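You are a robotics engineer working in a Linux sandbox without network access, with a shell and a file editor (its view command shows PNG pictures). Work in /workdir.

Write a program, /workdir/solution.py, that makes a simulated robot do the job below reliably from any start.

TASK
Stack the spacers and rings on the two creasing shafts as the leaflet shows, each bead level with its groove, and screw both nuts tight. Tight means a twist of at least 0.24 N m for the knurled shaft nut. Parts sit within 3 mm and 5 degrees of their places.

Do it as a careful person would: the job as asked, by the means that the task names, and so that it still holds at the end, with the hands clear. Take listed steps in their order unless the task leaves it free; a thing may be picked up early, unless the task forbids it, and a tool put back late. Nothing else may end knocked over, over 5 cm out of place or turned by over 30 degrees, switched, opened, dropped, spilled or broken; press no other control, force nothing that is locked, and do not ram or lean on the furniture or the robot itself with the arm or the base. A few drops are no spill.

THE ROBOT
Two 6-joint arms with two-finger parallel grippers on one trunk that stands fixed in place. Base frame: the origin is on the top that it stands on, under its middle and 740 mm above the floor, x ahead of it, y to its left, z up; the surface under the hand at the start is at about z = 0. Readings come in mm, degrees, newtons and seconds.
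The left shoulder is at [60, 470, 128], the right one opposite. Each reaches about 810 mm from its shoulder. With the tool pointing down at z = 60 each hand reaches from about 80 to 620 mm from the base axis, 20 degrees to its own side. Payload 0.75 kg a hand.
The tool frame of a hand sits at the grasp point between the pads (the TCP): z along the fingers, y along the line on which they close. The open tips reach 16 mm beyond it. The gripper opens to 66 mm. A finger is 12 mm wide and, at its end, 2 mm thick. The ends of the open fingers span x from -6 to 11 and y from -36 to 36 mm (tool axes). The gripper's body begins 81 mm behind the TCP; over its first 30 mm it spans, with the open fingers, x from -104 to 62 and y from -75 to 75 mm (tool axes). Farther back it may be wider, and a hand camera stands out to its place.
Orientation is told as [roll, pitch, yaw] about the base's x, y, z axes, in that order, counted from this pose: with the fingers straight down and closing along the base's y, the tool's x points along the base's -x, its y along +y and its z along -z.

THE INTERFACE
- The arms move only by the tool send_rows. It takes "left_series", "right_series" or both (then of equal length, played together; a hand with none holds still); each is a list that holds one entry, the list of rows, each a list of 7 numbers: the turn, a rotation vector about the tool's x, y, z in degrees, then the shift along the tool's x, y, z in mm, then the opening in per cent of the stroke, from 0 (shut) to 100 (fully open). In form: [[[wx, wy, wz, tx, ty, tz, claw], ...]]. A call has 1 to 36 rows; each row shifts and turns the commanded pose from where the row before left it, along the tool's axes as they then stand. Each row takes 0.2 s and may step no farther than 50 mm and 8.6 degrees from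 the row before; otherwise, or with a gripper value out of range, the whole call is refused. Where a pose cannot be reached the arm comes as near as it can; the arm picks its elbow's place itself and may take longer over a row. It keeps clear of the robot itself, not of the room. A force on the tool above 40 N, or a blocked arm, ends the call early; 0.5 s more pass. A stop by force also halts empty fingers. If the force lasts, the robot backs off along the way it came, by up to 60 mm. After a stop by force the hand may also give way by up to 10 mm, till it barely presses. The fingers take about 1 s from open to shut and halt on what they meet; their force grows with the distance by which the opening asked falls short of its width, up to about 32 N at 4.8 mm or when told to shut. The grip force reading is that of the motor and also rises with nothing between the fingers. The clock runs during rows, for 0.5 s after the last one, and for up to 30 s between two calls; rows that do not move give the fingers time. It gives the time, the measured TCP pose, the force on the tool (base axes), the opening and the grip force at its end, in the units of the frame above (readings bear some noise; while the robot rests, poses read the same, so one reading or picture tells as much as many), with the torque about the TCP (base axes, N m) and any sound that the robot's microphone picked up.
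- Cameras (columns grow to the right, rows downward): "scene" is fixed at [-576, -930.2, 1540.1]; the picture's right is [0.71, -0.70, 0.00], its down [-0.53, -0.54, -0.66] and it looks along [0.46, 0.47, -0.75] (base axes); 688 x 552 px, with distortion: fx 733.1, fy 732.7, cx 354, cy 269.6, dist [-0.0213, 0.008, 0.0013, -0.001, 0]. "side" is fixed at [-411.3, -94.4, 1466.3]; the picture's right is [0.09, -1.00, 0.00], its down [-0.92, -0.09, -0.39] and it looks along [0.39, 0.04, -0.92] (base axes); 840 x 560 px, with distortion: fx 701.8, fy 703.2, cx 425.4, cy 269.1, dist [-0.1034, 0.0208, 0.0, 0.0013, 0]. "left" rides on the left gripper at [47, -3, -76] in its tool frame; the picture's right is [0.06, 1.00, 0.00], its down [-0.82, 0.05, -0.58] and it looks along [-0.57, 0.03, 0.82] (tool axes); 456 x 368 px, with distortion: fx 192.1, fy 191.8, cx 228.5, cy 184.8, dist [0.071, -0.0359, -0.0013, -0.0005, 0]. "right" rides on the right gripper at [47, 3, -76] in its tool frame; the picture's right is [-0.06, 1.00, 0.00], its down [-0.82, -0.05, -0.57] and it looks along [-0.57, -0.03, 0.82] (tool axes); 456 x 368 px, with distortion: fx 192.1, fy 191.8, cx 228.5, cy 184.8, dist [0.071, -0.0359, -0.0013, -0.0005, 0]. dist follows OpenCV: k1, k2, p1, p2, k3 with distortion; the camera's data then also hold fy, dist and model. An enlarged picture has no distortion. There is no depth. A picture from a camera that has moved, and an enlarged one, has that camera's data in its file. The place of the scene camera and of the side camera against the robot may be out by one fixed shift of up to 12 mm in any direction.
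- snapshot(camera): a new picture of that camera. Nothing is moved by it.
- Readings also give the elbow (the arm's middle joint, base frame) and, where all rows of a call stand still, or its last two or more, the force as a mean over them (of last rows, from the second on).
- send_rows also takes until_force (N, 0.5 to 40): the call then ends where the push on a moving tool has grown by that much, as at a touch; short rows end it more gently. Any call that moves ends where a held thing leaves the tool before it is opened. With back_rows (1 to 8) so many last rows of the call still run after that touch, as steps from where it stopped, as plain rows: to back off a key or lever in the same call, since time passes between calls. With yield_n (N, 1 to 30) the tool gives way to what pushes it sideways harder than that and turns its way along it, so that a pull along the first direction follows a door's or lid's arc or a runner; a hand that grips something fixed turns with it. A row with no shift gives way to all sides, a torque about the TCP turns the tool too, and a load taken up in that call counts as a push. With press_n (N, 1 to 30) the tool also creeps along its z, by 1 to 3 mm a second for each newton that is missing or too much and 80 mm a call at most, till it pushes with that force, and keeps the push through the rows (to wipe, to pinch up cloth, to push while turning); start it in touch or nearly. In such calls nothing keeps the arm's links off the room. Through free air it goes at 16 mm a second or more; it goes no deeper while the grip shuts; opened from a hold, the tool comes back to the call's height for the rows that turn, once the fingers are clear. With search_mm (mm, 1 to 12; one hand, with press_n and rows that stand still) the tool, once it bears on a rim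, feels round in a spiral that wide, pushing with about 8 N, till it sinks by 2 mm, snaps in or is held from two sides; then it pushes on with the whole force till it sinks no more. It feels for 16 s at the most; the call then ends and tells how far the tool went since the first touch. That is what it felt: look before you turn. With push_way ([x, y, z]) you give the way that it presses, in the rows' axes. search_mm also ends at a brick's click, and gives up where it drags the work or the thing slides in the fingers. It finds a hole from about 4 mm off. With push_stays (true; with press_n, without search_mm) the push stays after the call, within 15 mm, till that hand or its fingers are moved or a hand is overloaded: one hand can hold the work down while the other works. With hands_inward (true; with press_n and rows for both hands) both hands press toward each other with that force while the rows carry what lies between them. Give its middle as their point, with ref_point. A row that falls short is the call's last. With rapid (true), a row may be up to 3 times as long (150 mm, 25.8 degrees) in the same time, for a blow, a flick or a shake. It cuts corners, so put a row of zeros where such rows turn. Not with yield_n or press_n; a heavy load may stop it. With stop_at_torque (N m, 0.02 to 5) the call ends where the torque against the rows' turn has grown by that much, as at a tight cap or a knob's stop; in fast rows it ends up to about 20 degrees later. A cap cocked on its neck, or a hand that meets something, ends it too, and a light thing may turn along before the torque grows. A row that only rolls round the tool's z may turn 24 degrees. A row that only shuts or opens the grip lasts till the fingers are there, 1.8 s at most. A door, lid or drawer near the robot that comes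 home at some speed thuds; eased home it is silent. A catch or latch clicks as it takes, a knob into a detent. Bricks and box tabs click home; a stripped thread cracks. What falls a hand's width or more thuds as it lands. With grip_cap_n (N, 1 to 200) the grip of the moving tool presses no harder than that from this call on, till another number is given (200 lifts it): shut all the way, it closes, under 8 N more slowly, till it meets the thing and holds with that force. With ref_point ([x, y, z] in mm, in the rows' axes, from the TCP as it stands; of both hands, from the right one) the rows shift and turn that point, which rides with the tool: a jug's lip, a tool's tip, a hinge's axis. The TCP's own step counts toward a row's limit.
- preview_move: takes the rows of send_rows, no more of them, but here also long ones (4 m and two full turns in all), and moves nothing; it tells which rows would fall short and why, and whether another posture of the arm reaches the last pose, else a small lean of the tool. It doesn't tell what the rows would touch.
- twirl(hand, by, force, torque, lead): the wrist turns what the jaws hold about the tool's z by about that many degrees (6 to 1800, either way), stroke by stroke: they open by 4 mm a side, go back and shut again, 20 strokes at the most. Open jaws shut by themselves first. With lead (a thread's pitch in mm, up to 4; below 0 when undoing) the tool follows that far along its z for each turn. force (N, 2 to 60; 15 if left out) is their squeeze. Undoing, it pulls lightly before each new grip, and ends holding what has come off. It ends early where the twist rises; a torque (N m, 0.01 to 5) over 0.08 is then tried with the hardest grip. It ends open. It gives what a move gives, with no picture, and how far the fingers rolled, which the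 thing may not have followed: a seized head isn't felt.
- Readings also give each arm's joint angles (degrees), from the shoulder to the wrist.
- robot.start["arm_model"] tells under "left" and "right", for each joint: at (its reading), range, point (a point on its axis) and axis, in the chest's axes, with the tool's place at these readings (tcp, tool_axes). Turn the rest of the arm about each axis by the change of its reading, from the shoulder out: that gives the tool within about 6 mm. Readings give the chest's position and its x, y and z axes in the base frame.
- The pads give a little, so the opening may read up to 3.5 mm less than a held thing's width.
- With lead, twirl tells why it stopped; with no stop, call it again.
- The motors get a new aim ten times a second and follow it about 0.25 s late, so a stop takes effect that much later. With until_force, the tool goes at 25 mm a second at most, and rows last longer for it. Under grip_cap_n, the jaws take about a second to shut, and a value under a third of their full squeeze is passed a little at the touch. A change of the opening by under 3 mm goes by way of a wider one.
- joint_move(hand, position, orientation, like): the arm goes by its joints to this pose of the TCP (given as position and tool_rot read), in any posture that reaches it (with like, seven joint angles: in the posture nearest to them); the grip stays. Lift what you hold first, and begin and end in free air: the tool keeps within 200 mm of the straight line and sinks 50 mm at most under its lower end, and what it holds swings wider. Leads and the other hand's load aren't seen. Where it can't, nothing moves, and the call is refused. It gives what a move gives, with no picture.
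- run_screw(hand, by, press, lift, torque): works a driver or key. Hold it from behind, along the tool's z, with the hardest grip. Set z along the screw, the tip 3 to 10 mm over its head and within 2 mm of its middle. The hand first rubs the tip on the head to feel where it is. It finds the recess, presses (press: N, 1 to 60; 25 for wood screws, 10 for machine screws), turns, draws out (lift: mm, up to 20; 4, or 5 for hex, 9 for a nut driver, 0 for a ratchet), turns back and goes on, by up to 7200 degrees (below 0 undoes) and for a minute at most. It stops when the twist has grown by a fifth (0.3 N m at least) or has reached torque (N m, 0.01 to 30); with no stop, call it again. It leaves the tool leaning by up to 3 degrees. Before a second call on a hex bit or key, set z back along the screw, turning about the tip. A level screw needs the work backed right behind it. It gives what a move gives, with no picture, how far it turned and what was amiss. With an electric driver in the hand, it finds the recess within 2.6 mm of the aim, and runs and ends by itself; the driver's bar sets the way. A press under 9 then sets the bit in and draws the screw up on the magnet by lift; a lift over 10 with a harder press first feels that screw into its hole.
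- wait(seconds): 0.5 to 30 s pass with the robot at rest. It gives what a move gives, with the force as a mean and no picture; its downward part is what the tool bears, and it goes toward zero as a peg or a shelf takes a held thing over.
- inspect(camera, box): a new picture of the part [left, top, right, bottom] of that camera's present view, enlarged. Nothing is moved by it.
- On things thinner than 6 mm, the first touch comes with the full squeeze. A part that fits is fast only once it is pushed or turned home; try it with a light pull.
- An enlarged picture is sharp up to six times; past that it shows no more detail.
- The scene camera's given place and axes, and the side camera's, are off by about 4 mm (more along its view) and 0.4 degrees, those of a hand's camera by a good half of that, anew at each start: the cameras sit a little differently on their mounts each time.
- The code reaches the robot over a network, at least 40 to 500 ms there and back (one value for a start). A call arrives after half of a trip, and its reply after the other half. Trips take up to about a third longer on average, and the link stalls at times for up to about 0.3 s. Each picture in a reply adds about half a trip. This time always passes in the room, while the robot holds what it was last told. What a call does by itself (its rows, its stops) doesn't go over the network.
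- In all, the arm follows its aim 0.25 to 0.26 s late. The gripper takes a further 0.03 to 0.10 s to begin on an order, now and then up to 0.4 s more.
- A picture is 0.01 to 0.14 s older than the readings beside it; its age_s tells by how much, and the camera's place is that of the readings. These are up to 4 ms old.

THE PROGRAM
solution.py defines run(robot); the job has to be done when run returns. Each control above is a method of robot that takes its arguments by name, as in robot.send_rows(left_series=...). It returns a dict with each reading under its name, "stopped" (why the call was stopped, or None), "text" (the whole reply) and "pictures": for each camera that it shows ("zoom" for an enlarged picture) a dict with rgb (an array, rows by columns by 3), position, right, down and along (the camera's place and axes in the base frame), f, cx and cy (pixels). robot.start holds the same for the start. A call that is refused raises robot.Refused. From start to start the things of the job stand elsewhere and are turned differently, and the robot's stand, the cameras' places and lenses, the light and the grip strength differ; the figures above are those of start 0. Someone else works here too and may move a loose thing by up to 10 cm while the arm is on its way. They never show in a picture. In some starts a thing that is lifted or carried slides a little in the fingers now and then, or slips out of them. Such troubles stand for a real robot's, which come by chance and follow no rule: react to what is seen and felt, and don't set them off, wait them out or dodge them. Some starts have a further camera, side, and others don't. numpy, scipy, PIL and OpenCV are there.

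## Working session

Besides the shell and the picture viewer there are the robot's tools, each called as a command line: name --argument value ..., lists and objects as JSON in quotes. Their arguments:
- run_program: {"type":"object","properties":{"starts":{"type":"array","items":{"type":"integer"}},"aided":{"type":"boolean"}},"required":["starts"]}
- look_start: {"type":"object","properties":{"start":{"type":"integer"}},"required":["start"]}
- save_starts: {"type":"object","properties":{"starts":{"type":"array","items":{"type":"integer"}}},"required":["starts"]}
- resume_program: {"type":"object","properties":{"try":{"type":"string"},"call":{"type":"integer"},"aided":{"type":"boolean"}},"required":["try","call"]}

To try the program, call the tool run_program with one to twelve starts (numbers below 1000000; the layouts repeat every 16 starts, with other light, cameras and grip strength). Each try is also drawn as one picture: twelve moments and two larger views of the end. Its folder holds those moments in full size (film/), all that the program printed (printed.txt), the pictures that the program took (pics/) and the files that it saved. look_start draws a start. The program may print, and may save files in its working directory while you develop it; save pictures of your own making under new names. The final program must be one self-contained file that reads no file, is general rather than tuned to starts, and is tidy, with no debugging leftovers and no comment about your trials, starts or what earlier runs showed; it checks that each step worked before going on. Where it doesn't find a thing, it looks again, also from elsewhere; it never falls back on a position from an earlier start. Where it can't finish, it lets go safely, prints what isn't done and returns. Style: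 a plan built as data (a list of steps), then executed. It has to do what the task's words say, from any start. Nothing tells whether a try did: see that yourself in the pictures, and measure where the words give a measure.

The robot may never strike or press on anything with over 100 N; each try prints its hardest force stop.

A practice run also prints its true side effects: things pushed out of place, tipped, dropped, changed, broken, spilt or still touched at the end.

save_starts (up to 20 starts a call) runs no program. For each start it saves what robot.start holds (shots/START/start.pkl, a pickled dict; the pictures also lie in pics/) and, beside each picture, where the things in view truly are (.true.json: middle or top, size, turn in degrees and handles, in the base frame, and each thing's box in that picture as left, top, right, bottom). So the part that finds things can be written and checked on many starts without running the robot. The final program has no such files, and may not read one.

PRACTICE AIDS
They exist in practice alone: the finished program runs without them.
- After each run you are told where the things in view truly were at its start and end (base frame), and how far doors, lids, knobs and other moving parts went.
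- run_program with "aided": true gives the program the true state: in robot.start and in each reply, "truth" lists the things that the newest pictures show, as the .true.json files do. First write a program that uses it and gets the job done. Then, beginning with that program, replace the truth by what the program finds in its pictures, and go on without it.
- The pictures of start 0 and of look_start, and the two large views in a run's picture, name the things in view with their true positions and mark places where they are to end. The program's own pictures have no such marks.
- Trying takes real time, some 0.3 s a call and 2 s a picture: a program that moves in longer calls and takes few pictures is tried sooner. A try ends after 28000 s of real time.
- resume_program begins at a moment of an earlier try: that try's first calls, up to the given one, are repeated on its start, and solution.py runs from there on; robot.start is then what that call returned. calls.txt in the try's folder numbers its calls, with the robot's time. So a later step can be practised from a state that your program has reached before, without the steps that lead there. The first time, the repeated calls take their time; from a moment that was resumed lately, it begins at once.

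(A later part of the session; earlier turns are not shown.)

run_program --starts '[100,101,102,103,104,105,106,107,108,109,110,111]'

```text
start 100: the program ran to its end; ended at 1085 s after 711 calls; force stops 0; side effects: none; picture: runs/034_start100/film.png
truly, at the start (base frame, mm): blue spacer middle [184.0, -189.0, 7.0], turned 2.0 degrees; brass bead ring middle [263.0, 150.0, 7.0], turned -78.0 degrees; silver spacer middle [25.0, 129.0, 21.0], turned -168.0 degrees; brass bead ring middle [292.0, 306.0, 7.0], turned -158.0 degrees; orange spacer middle [266.0, -41.0, 12.0], turned -100.0 degrees; red spacer middle [175.0, 185.0, 5.0], turned -54.0 degrees; black groove ring middle [268.0, 25.0, 11.0], turned 12.0 degrees; purple spacer middle [269.0, -150.0, 17.0], turned 134.0 degrees; black groove ring middle [375.0, -270.0, 11.0], turned -104.0 degrees; green spacer middle [168.0, -336.0, 10.0], turned -4.0 degrees; knurled shaft nut middle [275.0, 413.0, 8.0], turned 152.0 degrees; knurled shaft nut middle [98.0, -184.0, 8.0], turned -128.0 degrees; leaflet middle [435.0, 8.0, 133.0], turned -94.0 degrees; rubber feed roller middle [252.0, -635.0, 24.0], turned 180.0 degrees; roller rest middle [215.0, -635.0, 14.0], turned -90.0 degrees; brass glue roller middle [180.0, -641.0, 25.0], turned 180.0 degrees
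truly, at the end (base frame, mm): blue spacer middle [180.0, 70.0, 47.0], turned 36.0 degrees; brass bead ring middle [180.0, 70.0, 117.0], turned -143.0 degrees; silver spacer middle [180.0, 70.0, 89.0], turned 179.0 degrees; brass bead ring middle [180.0, 70.0, 61.0], turned 162.0 degrees; orange spacer middle [180.0, 70.0, 136.0], turned -166.0 degrees; red spacer middle [180.0, -40.0, 45.0], turned -44.0 degrees; black groove ring middle [180.0, -40.0, 117.0], turned 71.0 degrees; purple spacer middle [180.0, -40.0, 89.0], turned 145.0 degrees; black groove ring middle [180.0, -40.0, 61.0], turned -155.0 degrees; green spacer middle [180.0, -40.0, 138.0], turned -4.0 degrees; knurled shaft nut middle [180.0, 70.0, 155.0], turned 80.0 degrees; knurled shaft nut middle [180.0, -40.0, 155.0], turned 149.0 degrees; rubber feed roller middle [252.0, -635.0, 24.0], turned 180.0 degrees; roller rest middle [215.0, -635.0, 14.0], turned -90.0 degrees; brass glue roller middle [180.0, -641.0, 25.0], turned 180.0 degrees; glue trough middle [70.0, -645.0, 14.0], turned -90.0 degrees
Both shafts are stacked and both nuts are tight.

start 101: the program ran to its end; ended at 1172 s after 741 calls; force stops 0; side effects: none; picture: runs/034_start101/film.png
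truly, at the start (base frame, mm): blue spacer middle [360.0, -148.0, 7.0], turned -113.0 degrees; brass bead ring middle [106.0, 308.0, 7.0], turned -157.0 degrees; silver spacer middle [300.0, -35.0, 21.0], turned -111.0 degrees; brass bead ring middle [68.0, 92.0, 7.0], turned 87.0 degrees; orange spacer middle [211.0, 388.0, 12.0], turned 165.0 degrees; red spacer middle [296.0, 77.0, 5.0], turned 40.0 degrees; black groove ring middle [126.0, -162.0, 11.0], turned -28.0 degrees; purple spacer middle [-16.0, -98.0, 17.0], turned 130.0 degrees; black groove ring middle [275.0, -313.0, 11.0], turned -159.0 degrees; green spacer middle [274.0, -152.0, 10.0], turned -96.0 degrees; knurled shaft nut middle [218.0, 241.0, 8.0], turned 57.0 degrees; knurled shaft nut middle [103.0, -317.0, 8.0], turned -58.0 degrees; rubber feed roller middle [252.0, -635.0, 24.0], turned 180.0 degrees; roller rest middle [215.0, -635.0, 14.0], turned -90.0 degrees; brass glue roller middle [180.0, -641.0, 25.0], turned 180.0 degrees; glue trough middle [70.0, -645.0, 14.0], turned -90.0 degrees
truly, at the end (base frame, mm): blue spacer middle [180.0, 70.0, 47.0], turned -86.0 degrees; brass bead ring middle [180.0, 70.0, 117.0], turned -153.0 degrees; silver spacer middle [180.0, 70.0, 89.0], turned -121.0 degrees; brass bead ring middle [180.0, 70.0, 61.0], turned 100.0 degrees; orange spacer middle [180.0, 70.0, 136.0], turned 116.0 degrees; red spacer middle [180.0, -40.0, 45.0], turned -39.0 degrees; black groove ring middle [180.0, -40.0, 117.0], turned -70.0 degrees; purple spacer middle [180.0, -40.0, 89.0], turned 152.0 degrees; black groove ring middle [180.0, -40.0, 61.0], turned -125.0 degrees; green spacer middle [180.0, -40.0, 138.0], turned -95.0 degrees; knurled shaft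 nut middle [180.0, 70.0, 155.0], turned -37.0 degrees; knurled shaft nut middle [180.0, -40.0, 155.0], turned 42.0 degrees; rubber feed roller middle [252.0, -635.0, 24.0], turned 180.0 degrees; roller rest middle [215.0, -635.0, 14.0], turned -90.0 degrees; brass glue roller middle [180.0, -641.0, 25.0], turned 180.0 degrees; leaflet middle [443.0, 127.0, 133.0], turned -87.0 degrees
Setback in 'put the red spacer on the groove shaft': the red spacer is not where it was
Both shafts are stacked and both nuts are tight.

start 102: the program ran to its end; ended at 1036 s after 695 calls; force stops 0; side effects: none; picture: runs/034_start102/film.png
truly, at the start (base frame, mm): blue spacer middle [60.0, -332.0, 7.0], turned -120.0 degrees; brass bead ring middle [74.0, 151.0, 7.0], turned 98.0 degrees; silver spacer middle [297.0, -22.0, 21.0], turned 171.0 degrees; brass bead ring middle [44.0, 263.0, 7.0], turned -174.0 degrees; orange spacer middle [263.0, 169.0, 12.0], turned 118.0 degrees; red spacer middle [205.0, 254.0, 5.0], turned 3.0 degrees; black groove ring middle [385.0, -249.0, 11.0], turned 75.0 degrees; purple spacer middle [307.0, -102.0, 17.0], turned 167.0 degrees; black groove ring middle [150.0, -208.0, 11.0], turned -108.0 degrees; green spacer middle [16.0, -261.0, 10.0], turned 112.0 degrees; knurled shaft nut middle [0.0, 154.0, 8.0], turned 50.0 degrees; knurled shaft nut middle [72.0, -161.0, 8.0], turned -57.0 degrees; rubber feed roller middle [252.0, -635.0, 24.0], turned 180.0 degrees; roller rest middle [215.0, -635.0, 14.0], turned -90.0 degrees; brass glue roller middle [180.0, -641.0, 25.0], turned 180.0 degrees; glue trough middle [70.0, -645.0, 14.0], turned -90.0 degrees
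truly, at the end (base frame, mm): blue spacer middle [180.0, 70.0, 47.0], turned 87.0 degrees; brass bead ring middle [180.0, 70.0, 117.0], turned 155.0 degrees; silver spacer middle [180.0, 70.0, 89.0], turned 155.0 degrees; brass bead ring middle [180.0, 70.0, 61.0], turned -152.0 degrees; orange spacer middle [180.0, 70.0, 136.0], turned 96.0 degrees; red spacer middle [180.0, -40.0, 45.0], turned -38.0 degrees; black groove ring middle [180.0, -40.0, 117.0], turned 110.0 degrees; purple spacer middle [180.0, -40.0, 89.0], turned -150.0 degrees; black groove ring middle [180.0, -40.0, 61.0], turned -113.0 degrees; green spacer middle [180.0, -40.0, 138.0], turned 77.0 degrees; knurled shaft nut middle [180.0, 70.0, 155.0], turned 80.0 degrees; knurled shaft nut middle [180.0, -40.0, 155.0], turned -83.0 degrees; rubber feed roller middle [252.0, -635.0, 24.0], turned 180.0 degrees; roller rest middle [215.0, -635.0, 14.0], turned -90.0 degrees; brass glue roller middle [180.0, -641.0, 25.0], turned 180.0 degrees
Setback in 'put the red spacer on the groove shaft': the red spacer is not where it was
Both shafts are stacked and both nuts are tight.

start 103: the program ran to its end; ended at 1080 s after 678 calls; force stops 0; side effects: none; picture: runs/034_start103/film.png
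truly, at the start (base frame, mm): blue spacer middle [259.0, -303.0, 7.0], turned 152.0 degrees; brass bead ring middle [80.0, 159.0, 7.0], turned 152.0 degrees; silver spacer middle [290.0, -21.0, 21.0], turned -121.0 degrees; brass bead ring middle [347.0, 332.0, 7.0], turned -112.0 degrees; orange spacer middle [293.0, 85.0, 12.0], turned 159.0 degrees; red spacer middle [282.0, 232.0, 5.0], turned -19.0 degrees; black groove ring middle [114.0, -153.0, 11.0], turned 89.0 degrees; purple spacer middle [190.0, -184.0, 17.0], turned -6.0 degrees; black groove ring middle [69.0, -226.0, 11.0], turned -17.0 degrees; green spacer middle [9.0, -156.0, 10.0], turned 28.0 degrees; knurled shaft nut middle [171.0, 335.0, 8.0], turned -156.0 degrees; knurled shaft nut middle [267.0, -218.0, 8.0], turned 31.0 degrees; rubber feed roller middle [252.0, -635.0, 24.0], turned 180.0 degrees; roller rest middle [215.0, -635.0, 14.0], turned -90.0 degrees; brass glue roller middle [180.0, -641.0, 25.0], turned 180.0 degrees; glue trough middle [70.0, -645.0, 14.0], turned -90.0 degrees
truly, at the end (base frame, mm): blue spacer middle [180.0, 70.0, 47.0], turned -155.0 degrees; brass bead ring middle [180.0, 70.0, 61.0], turned 162.0 degrees; silver spacer middle [180.0, 70.0, 89.0], turned -139.0 degrees; brass bead ring middle [180.0, 70.0, 117.0], turned -176.0 degrees; orange spacer middle [180.0, 70.0, 136.0], turned 111.0 degrees; red spacer middle [180.0, -40.0, 45.0], turned -80.0 degrees; black groove ring middle [180.0, -40.0, 117.0], turned 66.0 degrees; purple spacer middle [180.0, -40.0, 89.0], turned 0.0 degrees; black groove ring middle [180.0, -40.0, 61.0], turned -35.0 degrees; green spacer middle [180.0, -40.0, 138.0], turned -31.0 degrees; knurled shaft nut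 middle [180.0, 70.0, 155.0], turned 168.0 degrees; knurled shaft nut middle [180.0, -40.0, 155.0], turned 166.0 degrees; rubber feed roller middle [252.0, -635.0, 24.0], turned 180.0 degrees; roller rest middle [215.0, -635.0, 14.0], turned -90.0 degrees; brass glue roller middle [180.0, -641.0, 25.0], turned 180.0 degrees; glue trough middle [70.0, -645.0, 14.0], turned -90.0 degrees
Both shafts are stacked and both nuts are tight.

start 104: the program ran to its end; ended at 1249 s after 662 calls; force stops 0; side effects: none; picture: runs/034_start104/film.png
truly, at the start (base frame, mm): blue spacer middle [217.0, -168.0, 7.0], turned -41.0 degrees; brass bead ring middle [187.0, 207.0, 7.0], turned 38.0 degrees; silver spacer middle [417.0, 266.0, 21.0], turned -16.0 degrees; brass bead ring middle [36.0, 306.0, 7.0], turned 106.0 degrees; orange spacer middle [159.0, 295.0, 12.0], turned -42.0 degrees; red spacer middle [19.0, 110.0, 5.0], turned 152.0 degrees; black groove ring middle [275.0, -383.0, 11.0], turned -21.0 degrees; purple spacer middle [293.0, 13.0, 17.0], turned -26.0 degrees; black groove ring middle [-25.0, -123.0, 11.0], turned 101.0 degrees; green spacer middle [124.0, -162.0, 10.0], turned 177.0 degrees; knurled shaft nut middle [276.0, 119.0, 8.0], turned 82.0 degrees; knurled shaft nut middle [156.0, -281.0, 8.0], turned 10.0 degrees; rubber feed roller middle [252.0, -635.0, 24.0], turned 180.0 degrees; roller rest middle [215.0, -635.0, 14.0], turned -90.0 degrees; brass glue roller middle [180.0, -641.0, 25.0], turned 180.0 degrees; glue trough middle [70.0, -645.0, 14.0], turned -90.0 degrees
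truly, at the end (base frame, mm): blue spacer middle [180.0, 70.0, 47.0], turned -10.0 degrees; brass bead ring middle [180.0, 70.0, 61.0], turned 28.0 degrees; silver spacer middle [180.0, 70.0, 89.0], turned 28.0 degrees; brass bead ring middle [180.0, 70.0, 117.0], turned 154.0 degrees; orange spacer middle [180.0, 70.0, 136.0], turned -63.0 degrees; red spacer middle [180.0, -40.0, 45.0], turned 170.0 degrees; black groove ring middle [180.0, -40.0, 61.0], turned 32.0 degrees; purple spacer middle [180.0, -40.0, 89.0], turned -22.0 degrees; black groove ring middle [180.0, -40.0, 117.0], turned 34.0 degrees; green spacer middle [180.0, -40.0, 138.0], turned 28.0 degrees; knurled shaft nut middle [180.0, 70.0, 155.0], turned 101.0 degrees; knurled shaft nut middle [180.0, -40.0, 155.0], turned 10.0 degrees; rubber feed roller middle [252.0, -635.0, 24.0], turned 180.0 degrees; roller rest middle [215.0, -635.0, 14.0], turned -90.0 degrees; brass glue roller middle [180.0, -641.0, 25.0], turned 180.0 degrees; glue trough middle [70.0, -645.0, 14.0], turned -90.0 degrees
Setback in 'put the black groove ring on the groove shaft': the black groove ring is not where it was
Both shafts are stacked and both nuts are tight.

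start 105: the program ran to its end; ended at 1068 s after 682 calls; force stops 0; side effects: none; picture: runs/034_start105/film.png
truly, at the start (base frame, mm): blue spacer middle [115.0, -132.0, 7.0], turned 167.0 degrees; brass bead ring middle [249.0, -11.0, 7.0], turned 51.0 degrees; silver spacer middle [63.0, 287.0, 21.0], turned 74.0 degrees; brass bead ring middle [59.0, 152.0, 7.0], turned 70.0 degrees; orange spacer middle [271.0, 333.0, 12.0], turned -6.0 degrees; red spacer middle [-8.0, 296.0, 5.0], turned 36.0 degrees; black groove ring middle [371.0, -201.0, 11.0], turned -49.0 degrees; purple spacer middle [197.0, -143.0, 17.0], turned 170.0 degrees; black groove ring middle [232.0, -278.0, 11.0], turned 103.0 degrees; green spacer middle [90.0, 2.0, 10.0], turned -177.0 degrees; knurled shaft nut middle [155.0, 187.0, 8.0], turned -37.0 degrees; knurled shaft nut middle [126.0, -204.0, 8.0], turned 136.0 degrees; leaflet middle [459.0, 95.0, 133.0], turned -86.0 degrees; rubber feed roller middle [252.0, -635.0, 24.0], turned 180.0 degrees; roller rest middle [215.0, -635.0, 14.0], turned -90.0 degrees; brass glue roller middle [180.0, -641.0, 25.0], turned 180.0 degrees
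truly, at the end (base frame, mm): blue spacer middle [180.0, 70.0, 47.0], turned 157.0 degrees; brass bead ring middle [180.0, 70.0, 117.0], turned -32.0 degrees; silver spacer middle [180.0, 70.0, 89.0], turned 88.0 degrees; brass bead ring middle [180.0, 70.0, 61.0], turned 86.0 degrees; orange spacer middle [180.0, 70.0, 136.0], turned -51.0 degrees; red spacer middle [180.0, -40.0, 45.0], turned -54.0 degrees; black groove ring middle [180.0, -40.0, 117.0], turned 10.0 degrees; purple spacer middle [180.0, -40.0, 89.0], turned 173.0 degrees; black groove ring middle [180.0, -40.0, 61.0], turned 126.0 degrees; green spacer middle [180.0, -40.0, 138.0], turned 120.0 degrees; knurled shaft nut middle [180.0, 70.0, 155.0], turned -81.0 degrees; knurled shaft nut middle [180.0, -40.0, 155.0], turned 62.0 degrees; rubber feed roller middle [252.0, -635.0, 24.0], turned 180.0 degrees; roller rest middle [215.0, -635.0, 14.0], turned -90.0 degrees; brass glue roller middle [180.0, -641.0, 25.0], turned 180.0 degrees; glue trough middle [70.0, -645.0, 14.0], turned -90.0 degrees
Both shafts are stacked and both nuts are tight.

start 106: the program ran to its end; ended at 1061 s after 651 calls; force stops 0; side effects: none; picture: runs/034_start106/film.png
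truly, at the start (base frame, mm): blue spacer middle [202.0, -302.0, 7.0], turned -2.0 degrees; brass bead ring middle [257.0, 26.0, 7.0], turned 11.0 degrees; silver spacer middle [-9.0, 304.0, 21.0], turned 59.0 degrees; brass bead ring middle [316.0, 374.0, 7.0], turned -137.0 degrees; orange spacer middle [191.0, 228.0, 12.0], turned 75.0 degrees; red spacer middle [72.0, 69.0, 5.0], turned 40.0 degrees; black groove ring middle [268.0, -120.0, 11.0], turned 10.0 degrees; purple spacer middle [322.0, -315.0, 17.0], turned -59.0 degrees; black groove ring middle [30.0, -94.0, 11.0], turned 142.0 degrees; green spacer middle [115.0, -257.0, 10.0], turned 65.0 degrees; knurled shaft nut middle [60.0, 280.0, 8.0], turned 110.0 degrees; knurled shaft nut middle [93.0, -322.0, 8.0], turned -149.0 degrees; rubber feed roller middle [252.0, -635.0, 24.0], turned 180.0 degrees; roller rest middle [215.0, -635.0, 14.0], turned -90.0 degrees; brass glue roller middle [180.0, -641.0, 25.0], turned 180.0 degrees; glue trough middle [70.0, -645.0, 14.0], turned -90.0 degrees
truly, at the end (base frame, mm): blue spacer middle [180.0, 70.0, 47.0], turned -36.0 degrees; brass bead ring middle [180.0, 70.0, 117.0], turned -76.0 degrees; silver spacer middle [180.0, 70.0, 89.0], turned 97.0 degrees; brass bead ring middle [180.0, 70.0, 61.0], turned 166.0 degrees; orange spacer middle [180.0, 70.0, 136.0], turned 57.0 degrees; red spacer middle [180.0, -40.0, 45.0], turned 52.0 degrees; black groove ring middle [180.0, -40.0, 61.0], turned 54.0 degrees; purple spacer middle [180.0, -40.0, 89.0], turned -20.0 degrees; black groove ring middle [180.0, -40.0, 117.0], turned 135.0 degrees; green spacer middle [180.0, -40.0, 138.0], turned 59.0 degrees; knurled shaft nut middle [180.0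, 70.0, 155.0], turned 78.0 degrees; knurled shaft nut middle [180.0, -40.0, 155.0], turned 120.0 degrees; rubber feed roller middle [252.0, -635.0, 24.0], turned 180.0 degrees; roller rest middle [215.0, -635.0, 14.0], turned -90.0 degrees; brass glue roller middle [180.0, -641.0, 25.0], turned 180.0 degrees
Both shafts are stacked and both nuts are tight.

start 107: the program ran to its end; ended at 1205 s after 706 calls; force stops 0; side effects: none; picture: runs/034_start107/film.png
truly, at the start (base frame, mm): blue spacer middle [222.0, -257.0, 7.0], turned 20.0 degrees; brass bead ring middle [119.0, 260.0, 7.0], turned -113.0 degrees; silver spacer middle [286.0, 288.0, 21.0], turned 48.0 degrees; brass bead ring middle [70.0, 165.0, 7.0], turned 81.0 degrees; orange spacer middle [290.0, 85.0, 12.0], turned -78.0 degrees; red spacer middle [269.0, 361.0, 5.0], turned -41.0 degrees; black groove ring middle [102.0, -121.0, 11.0], turned 62.0 degrees; purple spacer middle [199.0, -182.0, 17.0], turned 67.0 degrees; black groove ring middle [143.0, -348.0, 11.0], turned 27.0 degrees; green spacer middle [259.0, -102.0, 10.0], turned -115.0 degrees; knurled shaft nut middle [257.0, 214.0, 8.0], turned -145.0 degrees; knurled shaft nut middle [-3.0, -159.0, 8.0], turned -142.0 degrees; rubber feed roller middle [252.0, -635.0, 24.0], turned 180.0 degrees; roller rest middle [215.0, -635.0, 14.0], turned -90.0 degrees; brass glue roller middle [180.0, -641.0, 25.0], turned 180.0 degrees; glue trough middle [70.0, -645.0, 14.0], turned -90.0 degrees
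truly, at the end (base frame, mm): blue spacer middle [180.0, 70.0, 47.0], turned 65.0 degrees; brass bead ring middle [180.0, 70.0, 61.0], turned -116.0 degrees; silver spacer middle [180.0, 70.0, 89.0], turned 9.0 degrees; brass bead ring middle [180.0, 70.0, 117.0], turned 98.0 degrees; orange spacer middle [180.0, 70.0, 136.0], turned -115.0 degrees; red spacer middle [180.0, -40.0, 45.0], turned -98.0 degrees; black groove ring middle [180.0, -40.0, 61.0], turned 126.0 degrees; purple spacer middle [180.0, -40.0, 89.0], turned 74.0 degrees; black groove ring middle [180.0, -40.0, 117.0], turned -19.0 degrees; green spacer middle [180.0, -40.0, 138.0], turned -47.0 degrees; knurled shaft nut middle [180.0, 70.0, 155.0], turned -180.0 degrees; knurled shaft nut middle [180.0, -40.0, 155.0], turned 165.0 degrees; rubber feed roller middle [252.0, -635.0, 24.0], turned 180.0 degrees; roller rest middle [215.0, -635.0, 14.0], turned -90.0 degrees; brass glue roller middle [180.0, -641.0, 25.0], turned 180.0 degrees
Setback in 'put the brass bead ring on the bead shaft': the brass bead ring is not where it was
Both shafts are stacked and both nuts are tight.

start 108: the program ran to its end; ended at 1074 s after 746 calls; force stops 0; side effects: none; picture: runs/034_start108/film.png
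truly, at the start (base frame, mm): blue spacer middle [249.0, -138.0, 7.0], turned -129.0 degrees; brass bead ring middle [319.0, 277.0, 7.0], turned 15.0 degrees; silver spacer middle [251.0, 15.0, 21.0], turned -135.0 degrees; brass bead ring middle [194.0, 273.0, 7.0], turned -74.0 degrees; orange spacer middle [24.0, 150.0, 12.0], turned -61.0 degrees; red spacer middle [106.0, -52.0, 5.0], turned -68.0 degrees; black groove ring middle [233.0, -242.0, 11.0], turned 121.0 degrees; purple spacer middle [371.0, -257.0, 17.0], turned 103.0 degrees; black groove ring middle [91.0, -324.0, 11.0], turned 38.0 degrees; green spacer middle [173.0, -151.0, 10.0], turned 123.0 degrees; knurled shaft nut middle [306.0, 181.0, 8.0], turned -78.0 degrees; knurled shaft nut middle [13.0, -96.0, 8.0], turned 72.0 degrees; leaflet middle [455.0, 12.0, 133.0], turned -94.0 degrees; rubber feed roller middle [252.0, -635.0, 24.0], turned 180.0 degrees; roller rest middle [215.0, -635.0, 14.0], turned -90.0 degrees; brass glue roller middle [180.0, -641.0, 25.0], turned 180.0 degrees
truly, at the end (base frame, mm): blue spacer middle [180.0, 70.0, 47.0], turned -98.0 degrees; brass bead ring middle [180.0, 70.0, 117.0], turned 2.0 degrees; silver spacer middle [180.0, 70.0, 89.0], turned -71.0 degrees; brass bead ring middle [180.0, 70.0, 61.0], turned -94.0 degrees; orange spacer middle [180.0, 70.0, 136.0], turned -76.0 degrees; red spacer middle [180.0, -40.0, 45.0], turned 176.0 degrees; black groove ring middle [180.0, -40.0, 61.0], turned 140.0 degrees; purple spacer middle [180.0, -40.0, 89.0], turned 63.0 degrees; black groove ring middle [180.0, -40.0, 117.0], turned -37.0 degrees; green spacer middle [180.0, -40.0, 138.0], turned 149.0 degrees; knurled shaft nut middle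 [180.0, 70.0, 155.0], turned -136.0 degrees; knurled shaft nut middle [180.0, -40.0, 155.0], turned 7.0 degrees; rubber feed roller middle [252.0, -635.0, 24.0], turned 180.0 degrees; roller rest middle [215.0, -635.0, 14.0], turned -90.0 degrees; brass glue roller middle [180.0, -641.0, 25.0], turned 180.0 degrees
Both shafts are stacked and both nuts are tight.

start 109: the program ran to its end; ended at 1205 s after 736 calls; force stops 0; side effects: none; picture: runs/034_start109/film.png
truly, at the start (base frame, mm): blue spacer middle [6.0, -336.0, 7.0], turned -138.0 degrees; brass bead ring middle [13.0, 207.0, 7.0], turned -39.0 degrees; silver spacer middle [138.0, 178.0, 21.0], turned 150.0 degrees; brass bead ring middle [75.0, 330.0, 7.0], turned -137.0 degrees; orange spacer middle [216.0, 286.0, 12.0], turned 19.0 degrees; red spacer middle [213.0, 106.0, 5.0], turned -149.0 degrees; black groove ring middle [233.0, -89.0, 11.0], turned 40.0 degrees; purple spacer middle [205.0, -233.0, 17.0], turned 28.0 degrees; black groove ring middle [122.0, -254.0, 11.0], turned 33.0 degrees; green spacer middle [207.0, -348.0, 10.0], turned 28.0 degrees; knurled shaft nut middle [11.0, 102.0, 8.0], turned 56.0 degrees; knurled shaft nut middle [-45.0, -227.0, 8.0], turned 111.0 degrees; leaflet middle [403.0, -50.0, 133.0], turned -90.0 degrees
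truly, at the end (base frame, mm): blue spacer middle [130.0, 20.0, 47.0], turned 21.0 degrees; brass bead ring middle [130.0, 20.0, 61.0], turned -24.0 degrees; silver spacer middle [130.0, 20.0, 89.0], turned 141.0 degrees; brass bead ring middle [130.0, 20.0, 117.0], turned -65.0 degrees; orange spacer middle [130.0, 20.0, 136.0], turned -16.0 degrees; red spacer middle [130.0, -90.0, 45.0], turned -157.0 degrees; black groove ring middle [130.0, -90.0, 117.0], turned 64.0 degrees; purple spacer middle [130.0, -90.0, 89.0], turned 44.0 degrees; black groove ring middle [130.0, -90.0, 61.0], turned 37.0 degrees; green spacer middle [130.0, -90.0, 138.0], turned 61.0 degrees; knurled shaft nut middle [130.0, -90.0, 155.0], turned -3.0 degrees; knurled shaft nut middle [130.0, 20.0, 155.0], turned 37.0 degrees; rubber feed roller middle [202.0, -685.0, 24.0], turned -180.0 degrees; roller rest middle [165.0, -685.0, 14.0], turned -90.0 degrees; brass glue roller middle [130.0, -690.0, 25.0], turned -180.0 degrees
Setback in 'put the blue spacer on the bead shaft': the blue spacer does not sit well in the fingers
Setback in 'put the black groove ring on the groove shaft': stopped in row 6 (right hand): the held thing left the tool; the commanded pose is now the measured one
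Both shafts are stacked and both nuts are tight.

start 110: the program ran to its end; ended at 1123 s after 751 calls; force stops 0; side effects: none; picture: runs/034_start110/film.png
truly, at the start (base frame, mm): blue spacer middle [215.0, -16.0, 7.0], turned 16.0 degrees; brass bead ring middle [13.0, 127.0, 7.0], turned 168.0 degrees; silver spacer middle [219.0, 73.0, 21.0], turned -175.0 degrees; brass bead ring middle [126.0, 175.0, 7.0], turned 115.0 degrees; orange spacer middle [163.0, 298.0, 12.0], turned 82.0 degrees; red spacer middle [-38.0, 271.0, 5.0], turned 91.0 degrees; black groove ring middle [236.0, -327.0, 11.0], turned 45.0 degrees; purple spacer middle [56.0, -256.0, 17.0], turned 0.0 degrees; black groove ring middle [15.0, -333.0, 11.0], turned 159.0 degrees; green spacer middle [236.0, -150.0, 10.0], turned 169.0 degrees; knurled shaft nut middle [77.0, 318.0, 8.0], turned -61.0 degrees; knurled shaft nut middle [-5.0, -168.0, 8.0], turned -77.0 degrees
truly, at the end (base frame, mm): blue spacer middle [130.0, 20.0, 47.0], turned 88.0 degrees; brass bead ring middle [130.0, 20.0, 117.0], turned -132.0 degrees; silver spacer middle [130.0, 20.0, 89.0], turned -175.0 degrees; brass bead ring middle [130.0, 20.0, 61.0], turned 111.0 degrees; orange spacer middle [130.0, 20.0, 136.0], turned 57.0 degrees; red spacer middle [130.0, -90.0, 45.0], turned -159.0 degrees; black groove ring middle [130.0, -90.0, 61.0], turned 83.0 degrees; purple spacer middle [130.0, -90.0, 89.0], turned -17.0 degrees; black groove ring middle [130.0, -90.0, 117.0], turned 106.0 degrees; green spacer middle [130.0, -90.0, 138.0], turned -30.0 degrees; knurled shaft nut middle [130.0, -90.0, 155.0], turned 45.0 degrees; knurled shaft nut middle [130.0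, 20.0, 155.0], turned -169.0 degrees; rubber feed roller middle [202.0, -685.0, 24.0], turned -180.0 degrees; roller rest middle [165.0, -685.0, 14.0], turned -90.0 degrees; brass glue roller middle [130.0, -690.0, 25.0], turned -180.0 degrees
Both shafts are stacked and both nuts are tight.

start 111: the program ran to its end; ended at 1048 s after 705 calls; force stops 0; side effects: none; picture: runs/034_start111/film.png
truly, at the start (base frame, mm): blue spacer middle [247.0, -154.0, 7.0], turned -84.0 degrees; brass bead ring middle [5.0, 317.0, 7.0], turned 60.0 degrees; silver spacer middle [237.0, 181.0, 21.0], turned 93.0 degrees; brass bead ring middle [292.0, 256.0, 7.0], turned 12.0 degrees; orange spacer middle [235.0, 334.0, 12.0], turned 10.0 degrees; red spacer middle [28.0, 171.0, 5.0], turned 153.0 degrees; black groove ring middle [250.0, 66.0, 11.0], turned 17.0 degrees; purple spacer middle [98.0, -137.0, 17.0], turned -50.0 degrees; black groove ring middle [140.0, -328.0, 11.0], turned 36.0 degrees; green spacer middle [112.0, -236.0, 10.0], turned -147.0 degrees; knurled shaft nut middle [159.0, 336.0, 8.0], turned 136.0 degrees; knurled shaft nut middle [272.0, -23.0, 8.0], turned -138.0 degrees; leaflet middle [416.0, -74.0, 133.0], turned -92.0 degrees; rubber feed roller middle [252.0, -635.0, 24.0], turned 180.0 degrees; roller rest middle [215.0, -635.0, 14.0], turned -90.0 degrees; brass glue roller middle [180.0, -641.0, 25.0], turned 180.0 degrees
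truly, at the end (base frame, mm): blue spacer middle [180.0, 70.0, 47.0], turned -68.0 degrees; brass bead ring middle [180.0, 70.0, 117.0], turned 57.0 degrees; silver spacer middle [180.0, 70.0, 89.0], turned 74.0 degrees; brass bead ring middle [180.0, 70.0, 61.0], turned -22.0 degrees; orange spacer middle [180.0, 70.0, 136.0], turned -34.0 degrees; red spacer middle [180.0, -40.0, 45.0], turned 142.0 degrees; black groove ring middle [180.0, -40.0, 117.0], turned 90.0 degrees; purple spacer middle [180.0, -40.0, 89.0], turned -65.0 degrees; black groove ring middle [180.0, -40.0, 61.0], turned 80.0 degrees; green spacer middle [180.0, -40.0, 138.0], turned -156.0 degrees; knurled shaft nut middle [180.0, 70.0, 155.0], turned 144.0 degrees; knurled shaft nut middle [180.0, -40.0, 155.0], turned -126.0 degrees; rubber feed roller middle [252.0, -635.0, 24.0], turned 180.0 degrees; roller rest middle [215.0, -635.0, 14.0], turned -90.0 degrees; brass glue roller middle [180.0, -641.0, 25.0], turned 180.0 degrees; glue trough middle [70.0, -645.0, 14.0], turned -90.0 degrees
Both shafts are stacked and both nuts are tight.
```

View /workdir/runs/034_start109/film.png

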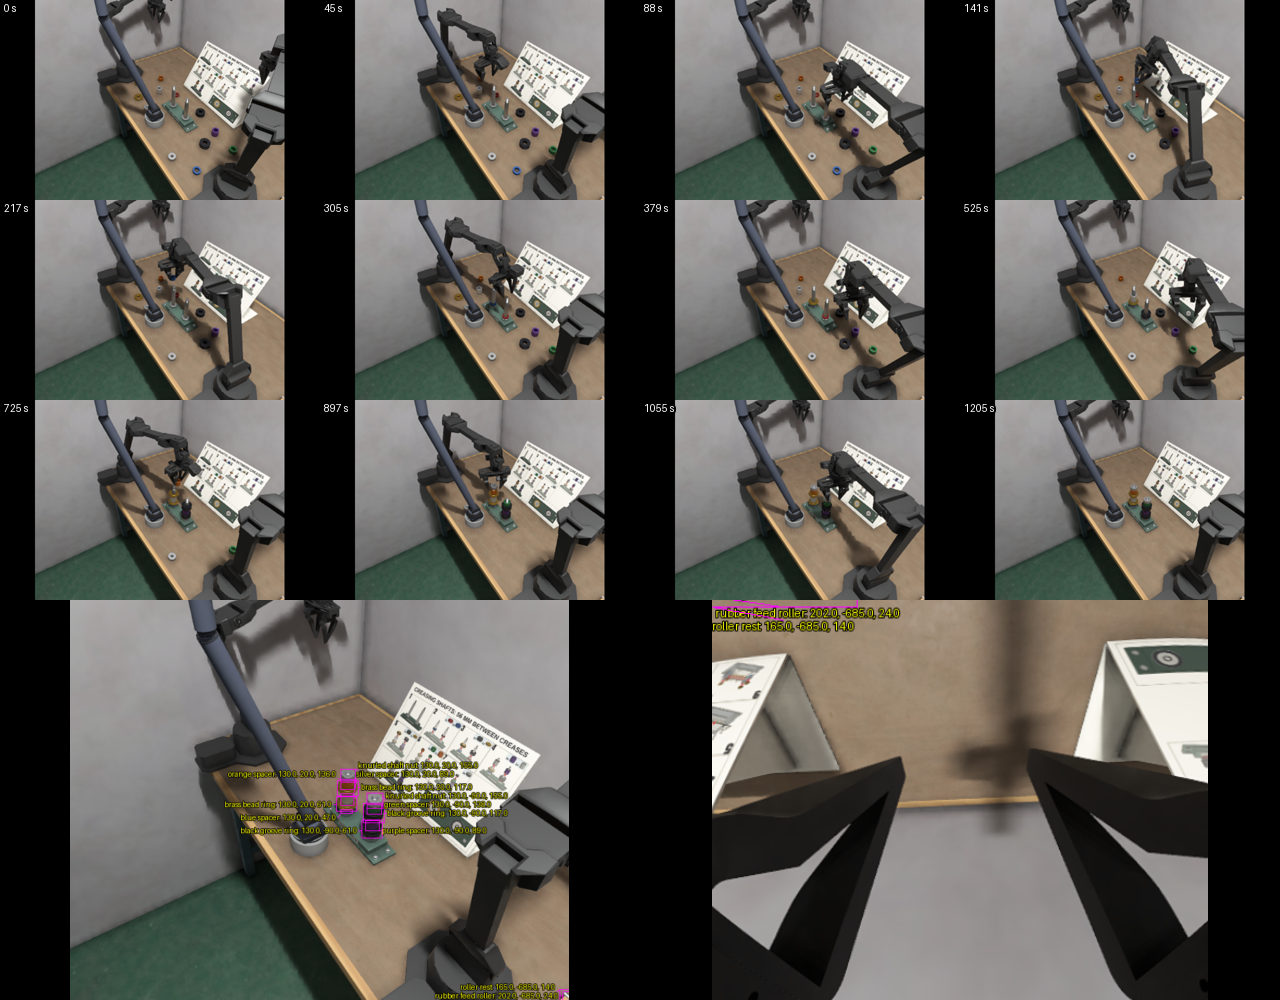

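```bash
cd /workdir; ls runs/034_start109 runs/034_start109/film; head -c 1500 runs/034_start109/calls.txt; echo; grep -n -iE "thud|left the tool|crack|stopped" runs/034_start1*/calls.txt | cut -c1-220 | head -40
```

```text
runs/034_start109:
calls.txt
film
film.png
pics
printed.txt
solution.py

runs/034_start109/film:
00_0s.png
01_45s.png
02_88s.png
03_141s.png
04_217s.png
05_305s.png
06_379s.png
07_525s.png
08_725s.png
09_897s.png
10_1055s.png
11_1205s.png
1 1.5 s send_rows
2 3.5 s send_rows
3 3.7 s inspect
4 4.6 s inspect
5 5.5 s inspect
6 6.4 s inspect
7 8.1 s send_rows
8 8.3 s inspect
9 13.5 s send_rows
10 13.7 s inspect
11 18.1 s send_rows
12 18.2 s inspect
13 22.9 s send_rows
14 23.1 s inspect
15 28.9 s send_rows
16 29.1 s inspect
17 33.6 s send_rows
18 33.9 s inspect
19 39.3 s send_rows
20 39.5 s inspect
21 41.5 s send_rows
22 41.7 s inspect
23 43.7 s send_rows
24 43.9 s inspect
25 45.1 s send_rows
26 45.3 s inspect
27 50.5 s send_rows
28 54.7 s send_rows
29 54.9 s inspect
30 59.3 s send_rows
31 59.5 s inspect
32 64.5 s send_rows
33 64.8 s inspect
34 72.9 s send_rows
35 73.0 s inspect
36 80.8 s send_rows
37 81.0 s inspect
38 88.1 s send_rows
39 88.3 s inspect
40 90.4 s send_rows
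41 90.5 s inspect
42 92.5 s send_rows
43 92.7 s inspect
44 97.2 s send_rows
45 97.3 s inspect
46 99.6 s inspect
47 102.1 s inspect
48 104.3 s inspect
49 106.7 s inspect
50 109.3 s inspect
51 116.6 s send_rows
52 116.8 s inspect
53 120.3 s send_rows
54 120.5 s preview_move
55 122.9 s send_rows
56 123.0 s inspect
57 124.8 s send_rows
58 125.0 s inspect
59 126.1 s send_rows
60 127.0 s send_rows
61 128.5 s send_rows
62 129.8 s send_rows
63 131.1 s send_rows
64 133.0 s send_rows
65 133.3 s inspect
66 135.9 s send_rows
67 140.8 s send_rows
68 141.0 s inspect
69 141.4 s inspect
70 143.4 s send_rows
71 143.6 s inspect
72 145.5 s send_rows
73 147.4 s send_rows
74 149.4 s send_rows
75 150.9 s send_rows
76 152.8 s send_rows
77 155.2 s send_rows
78 157.1 s se
```

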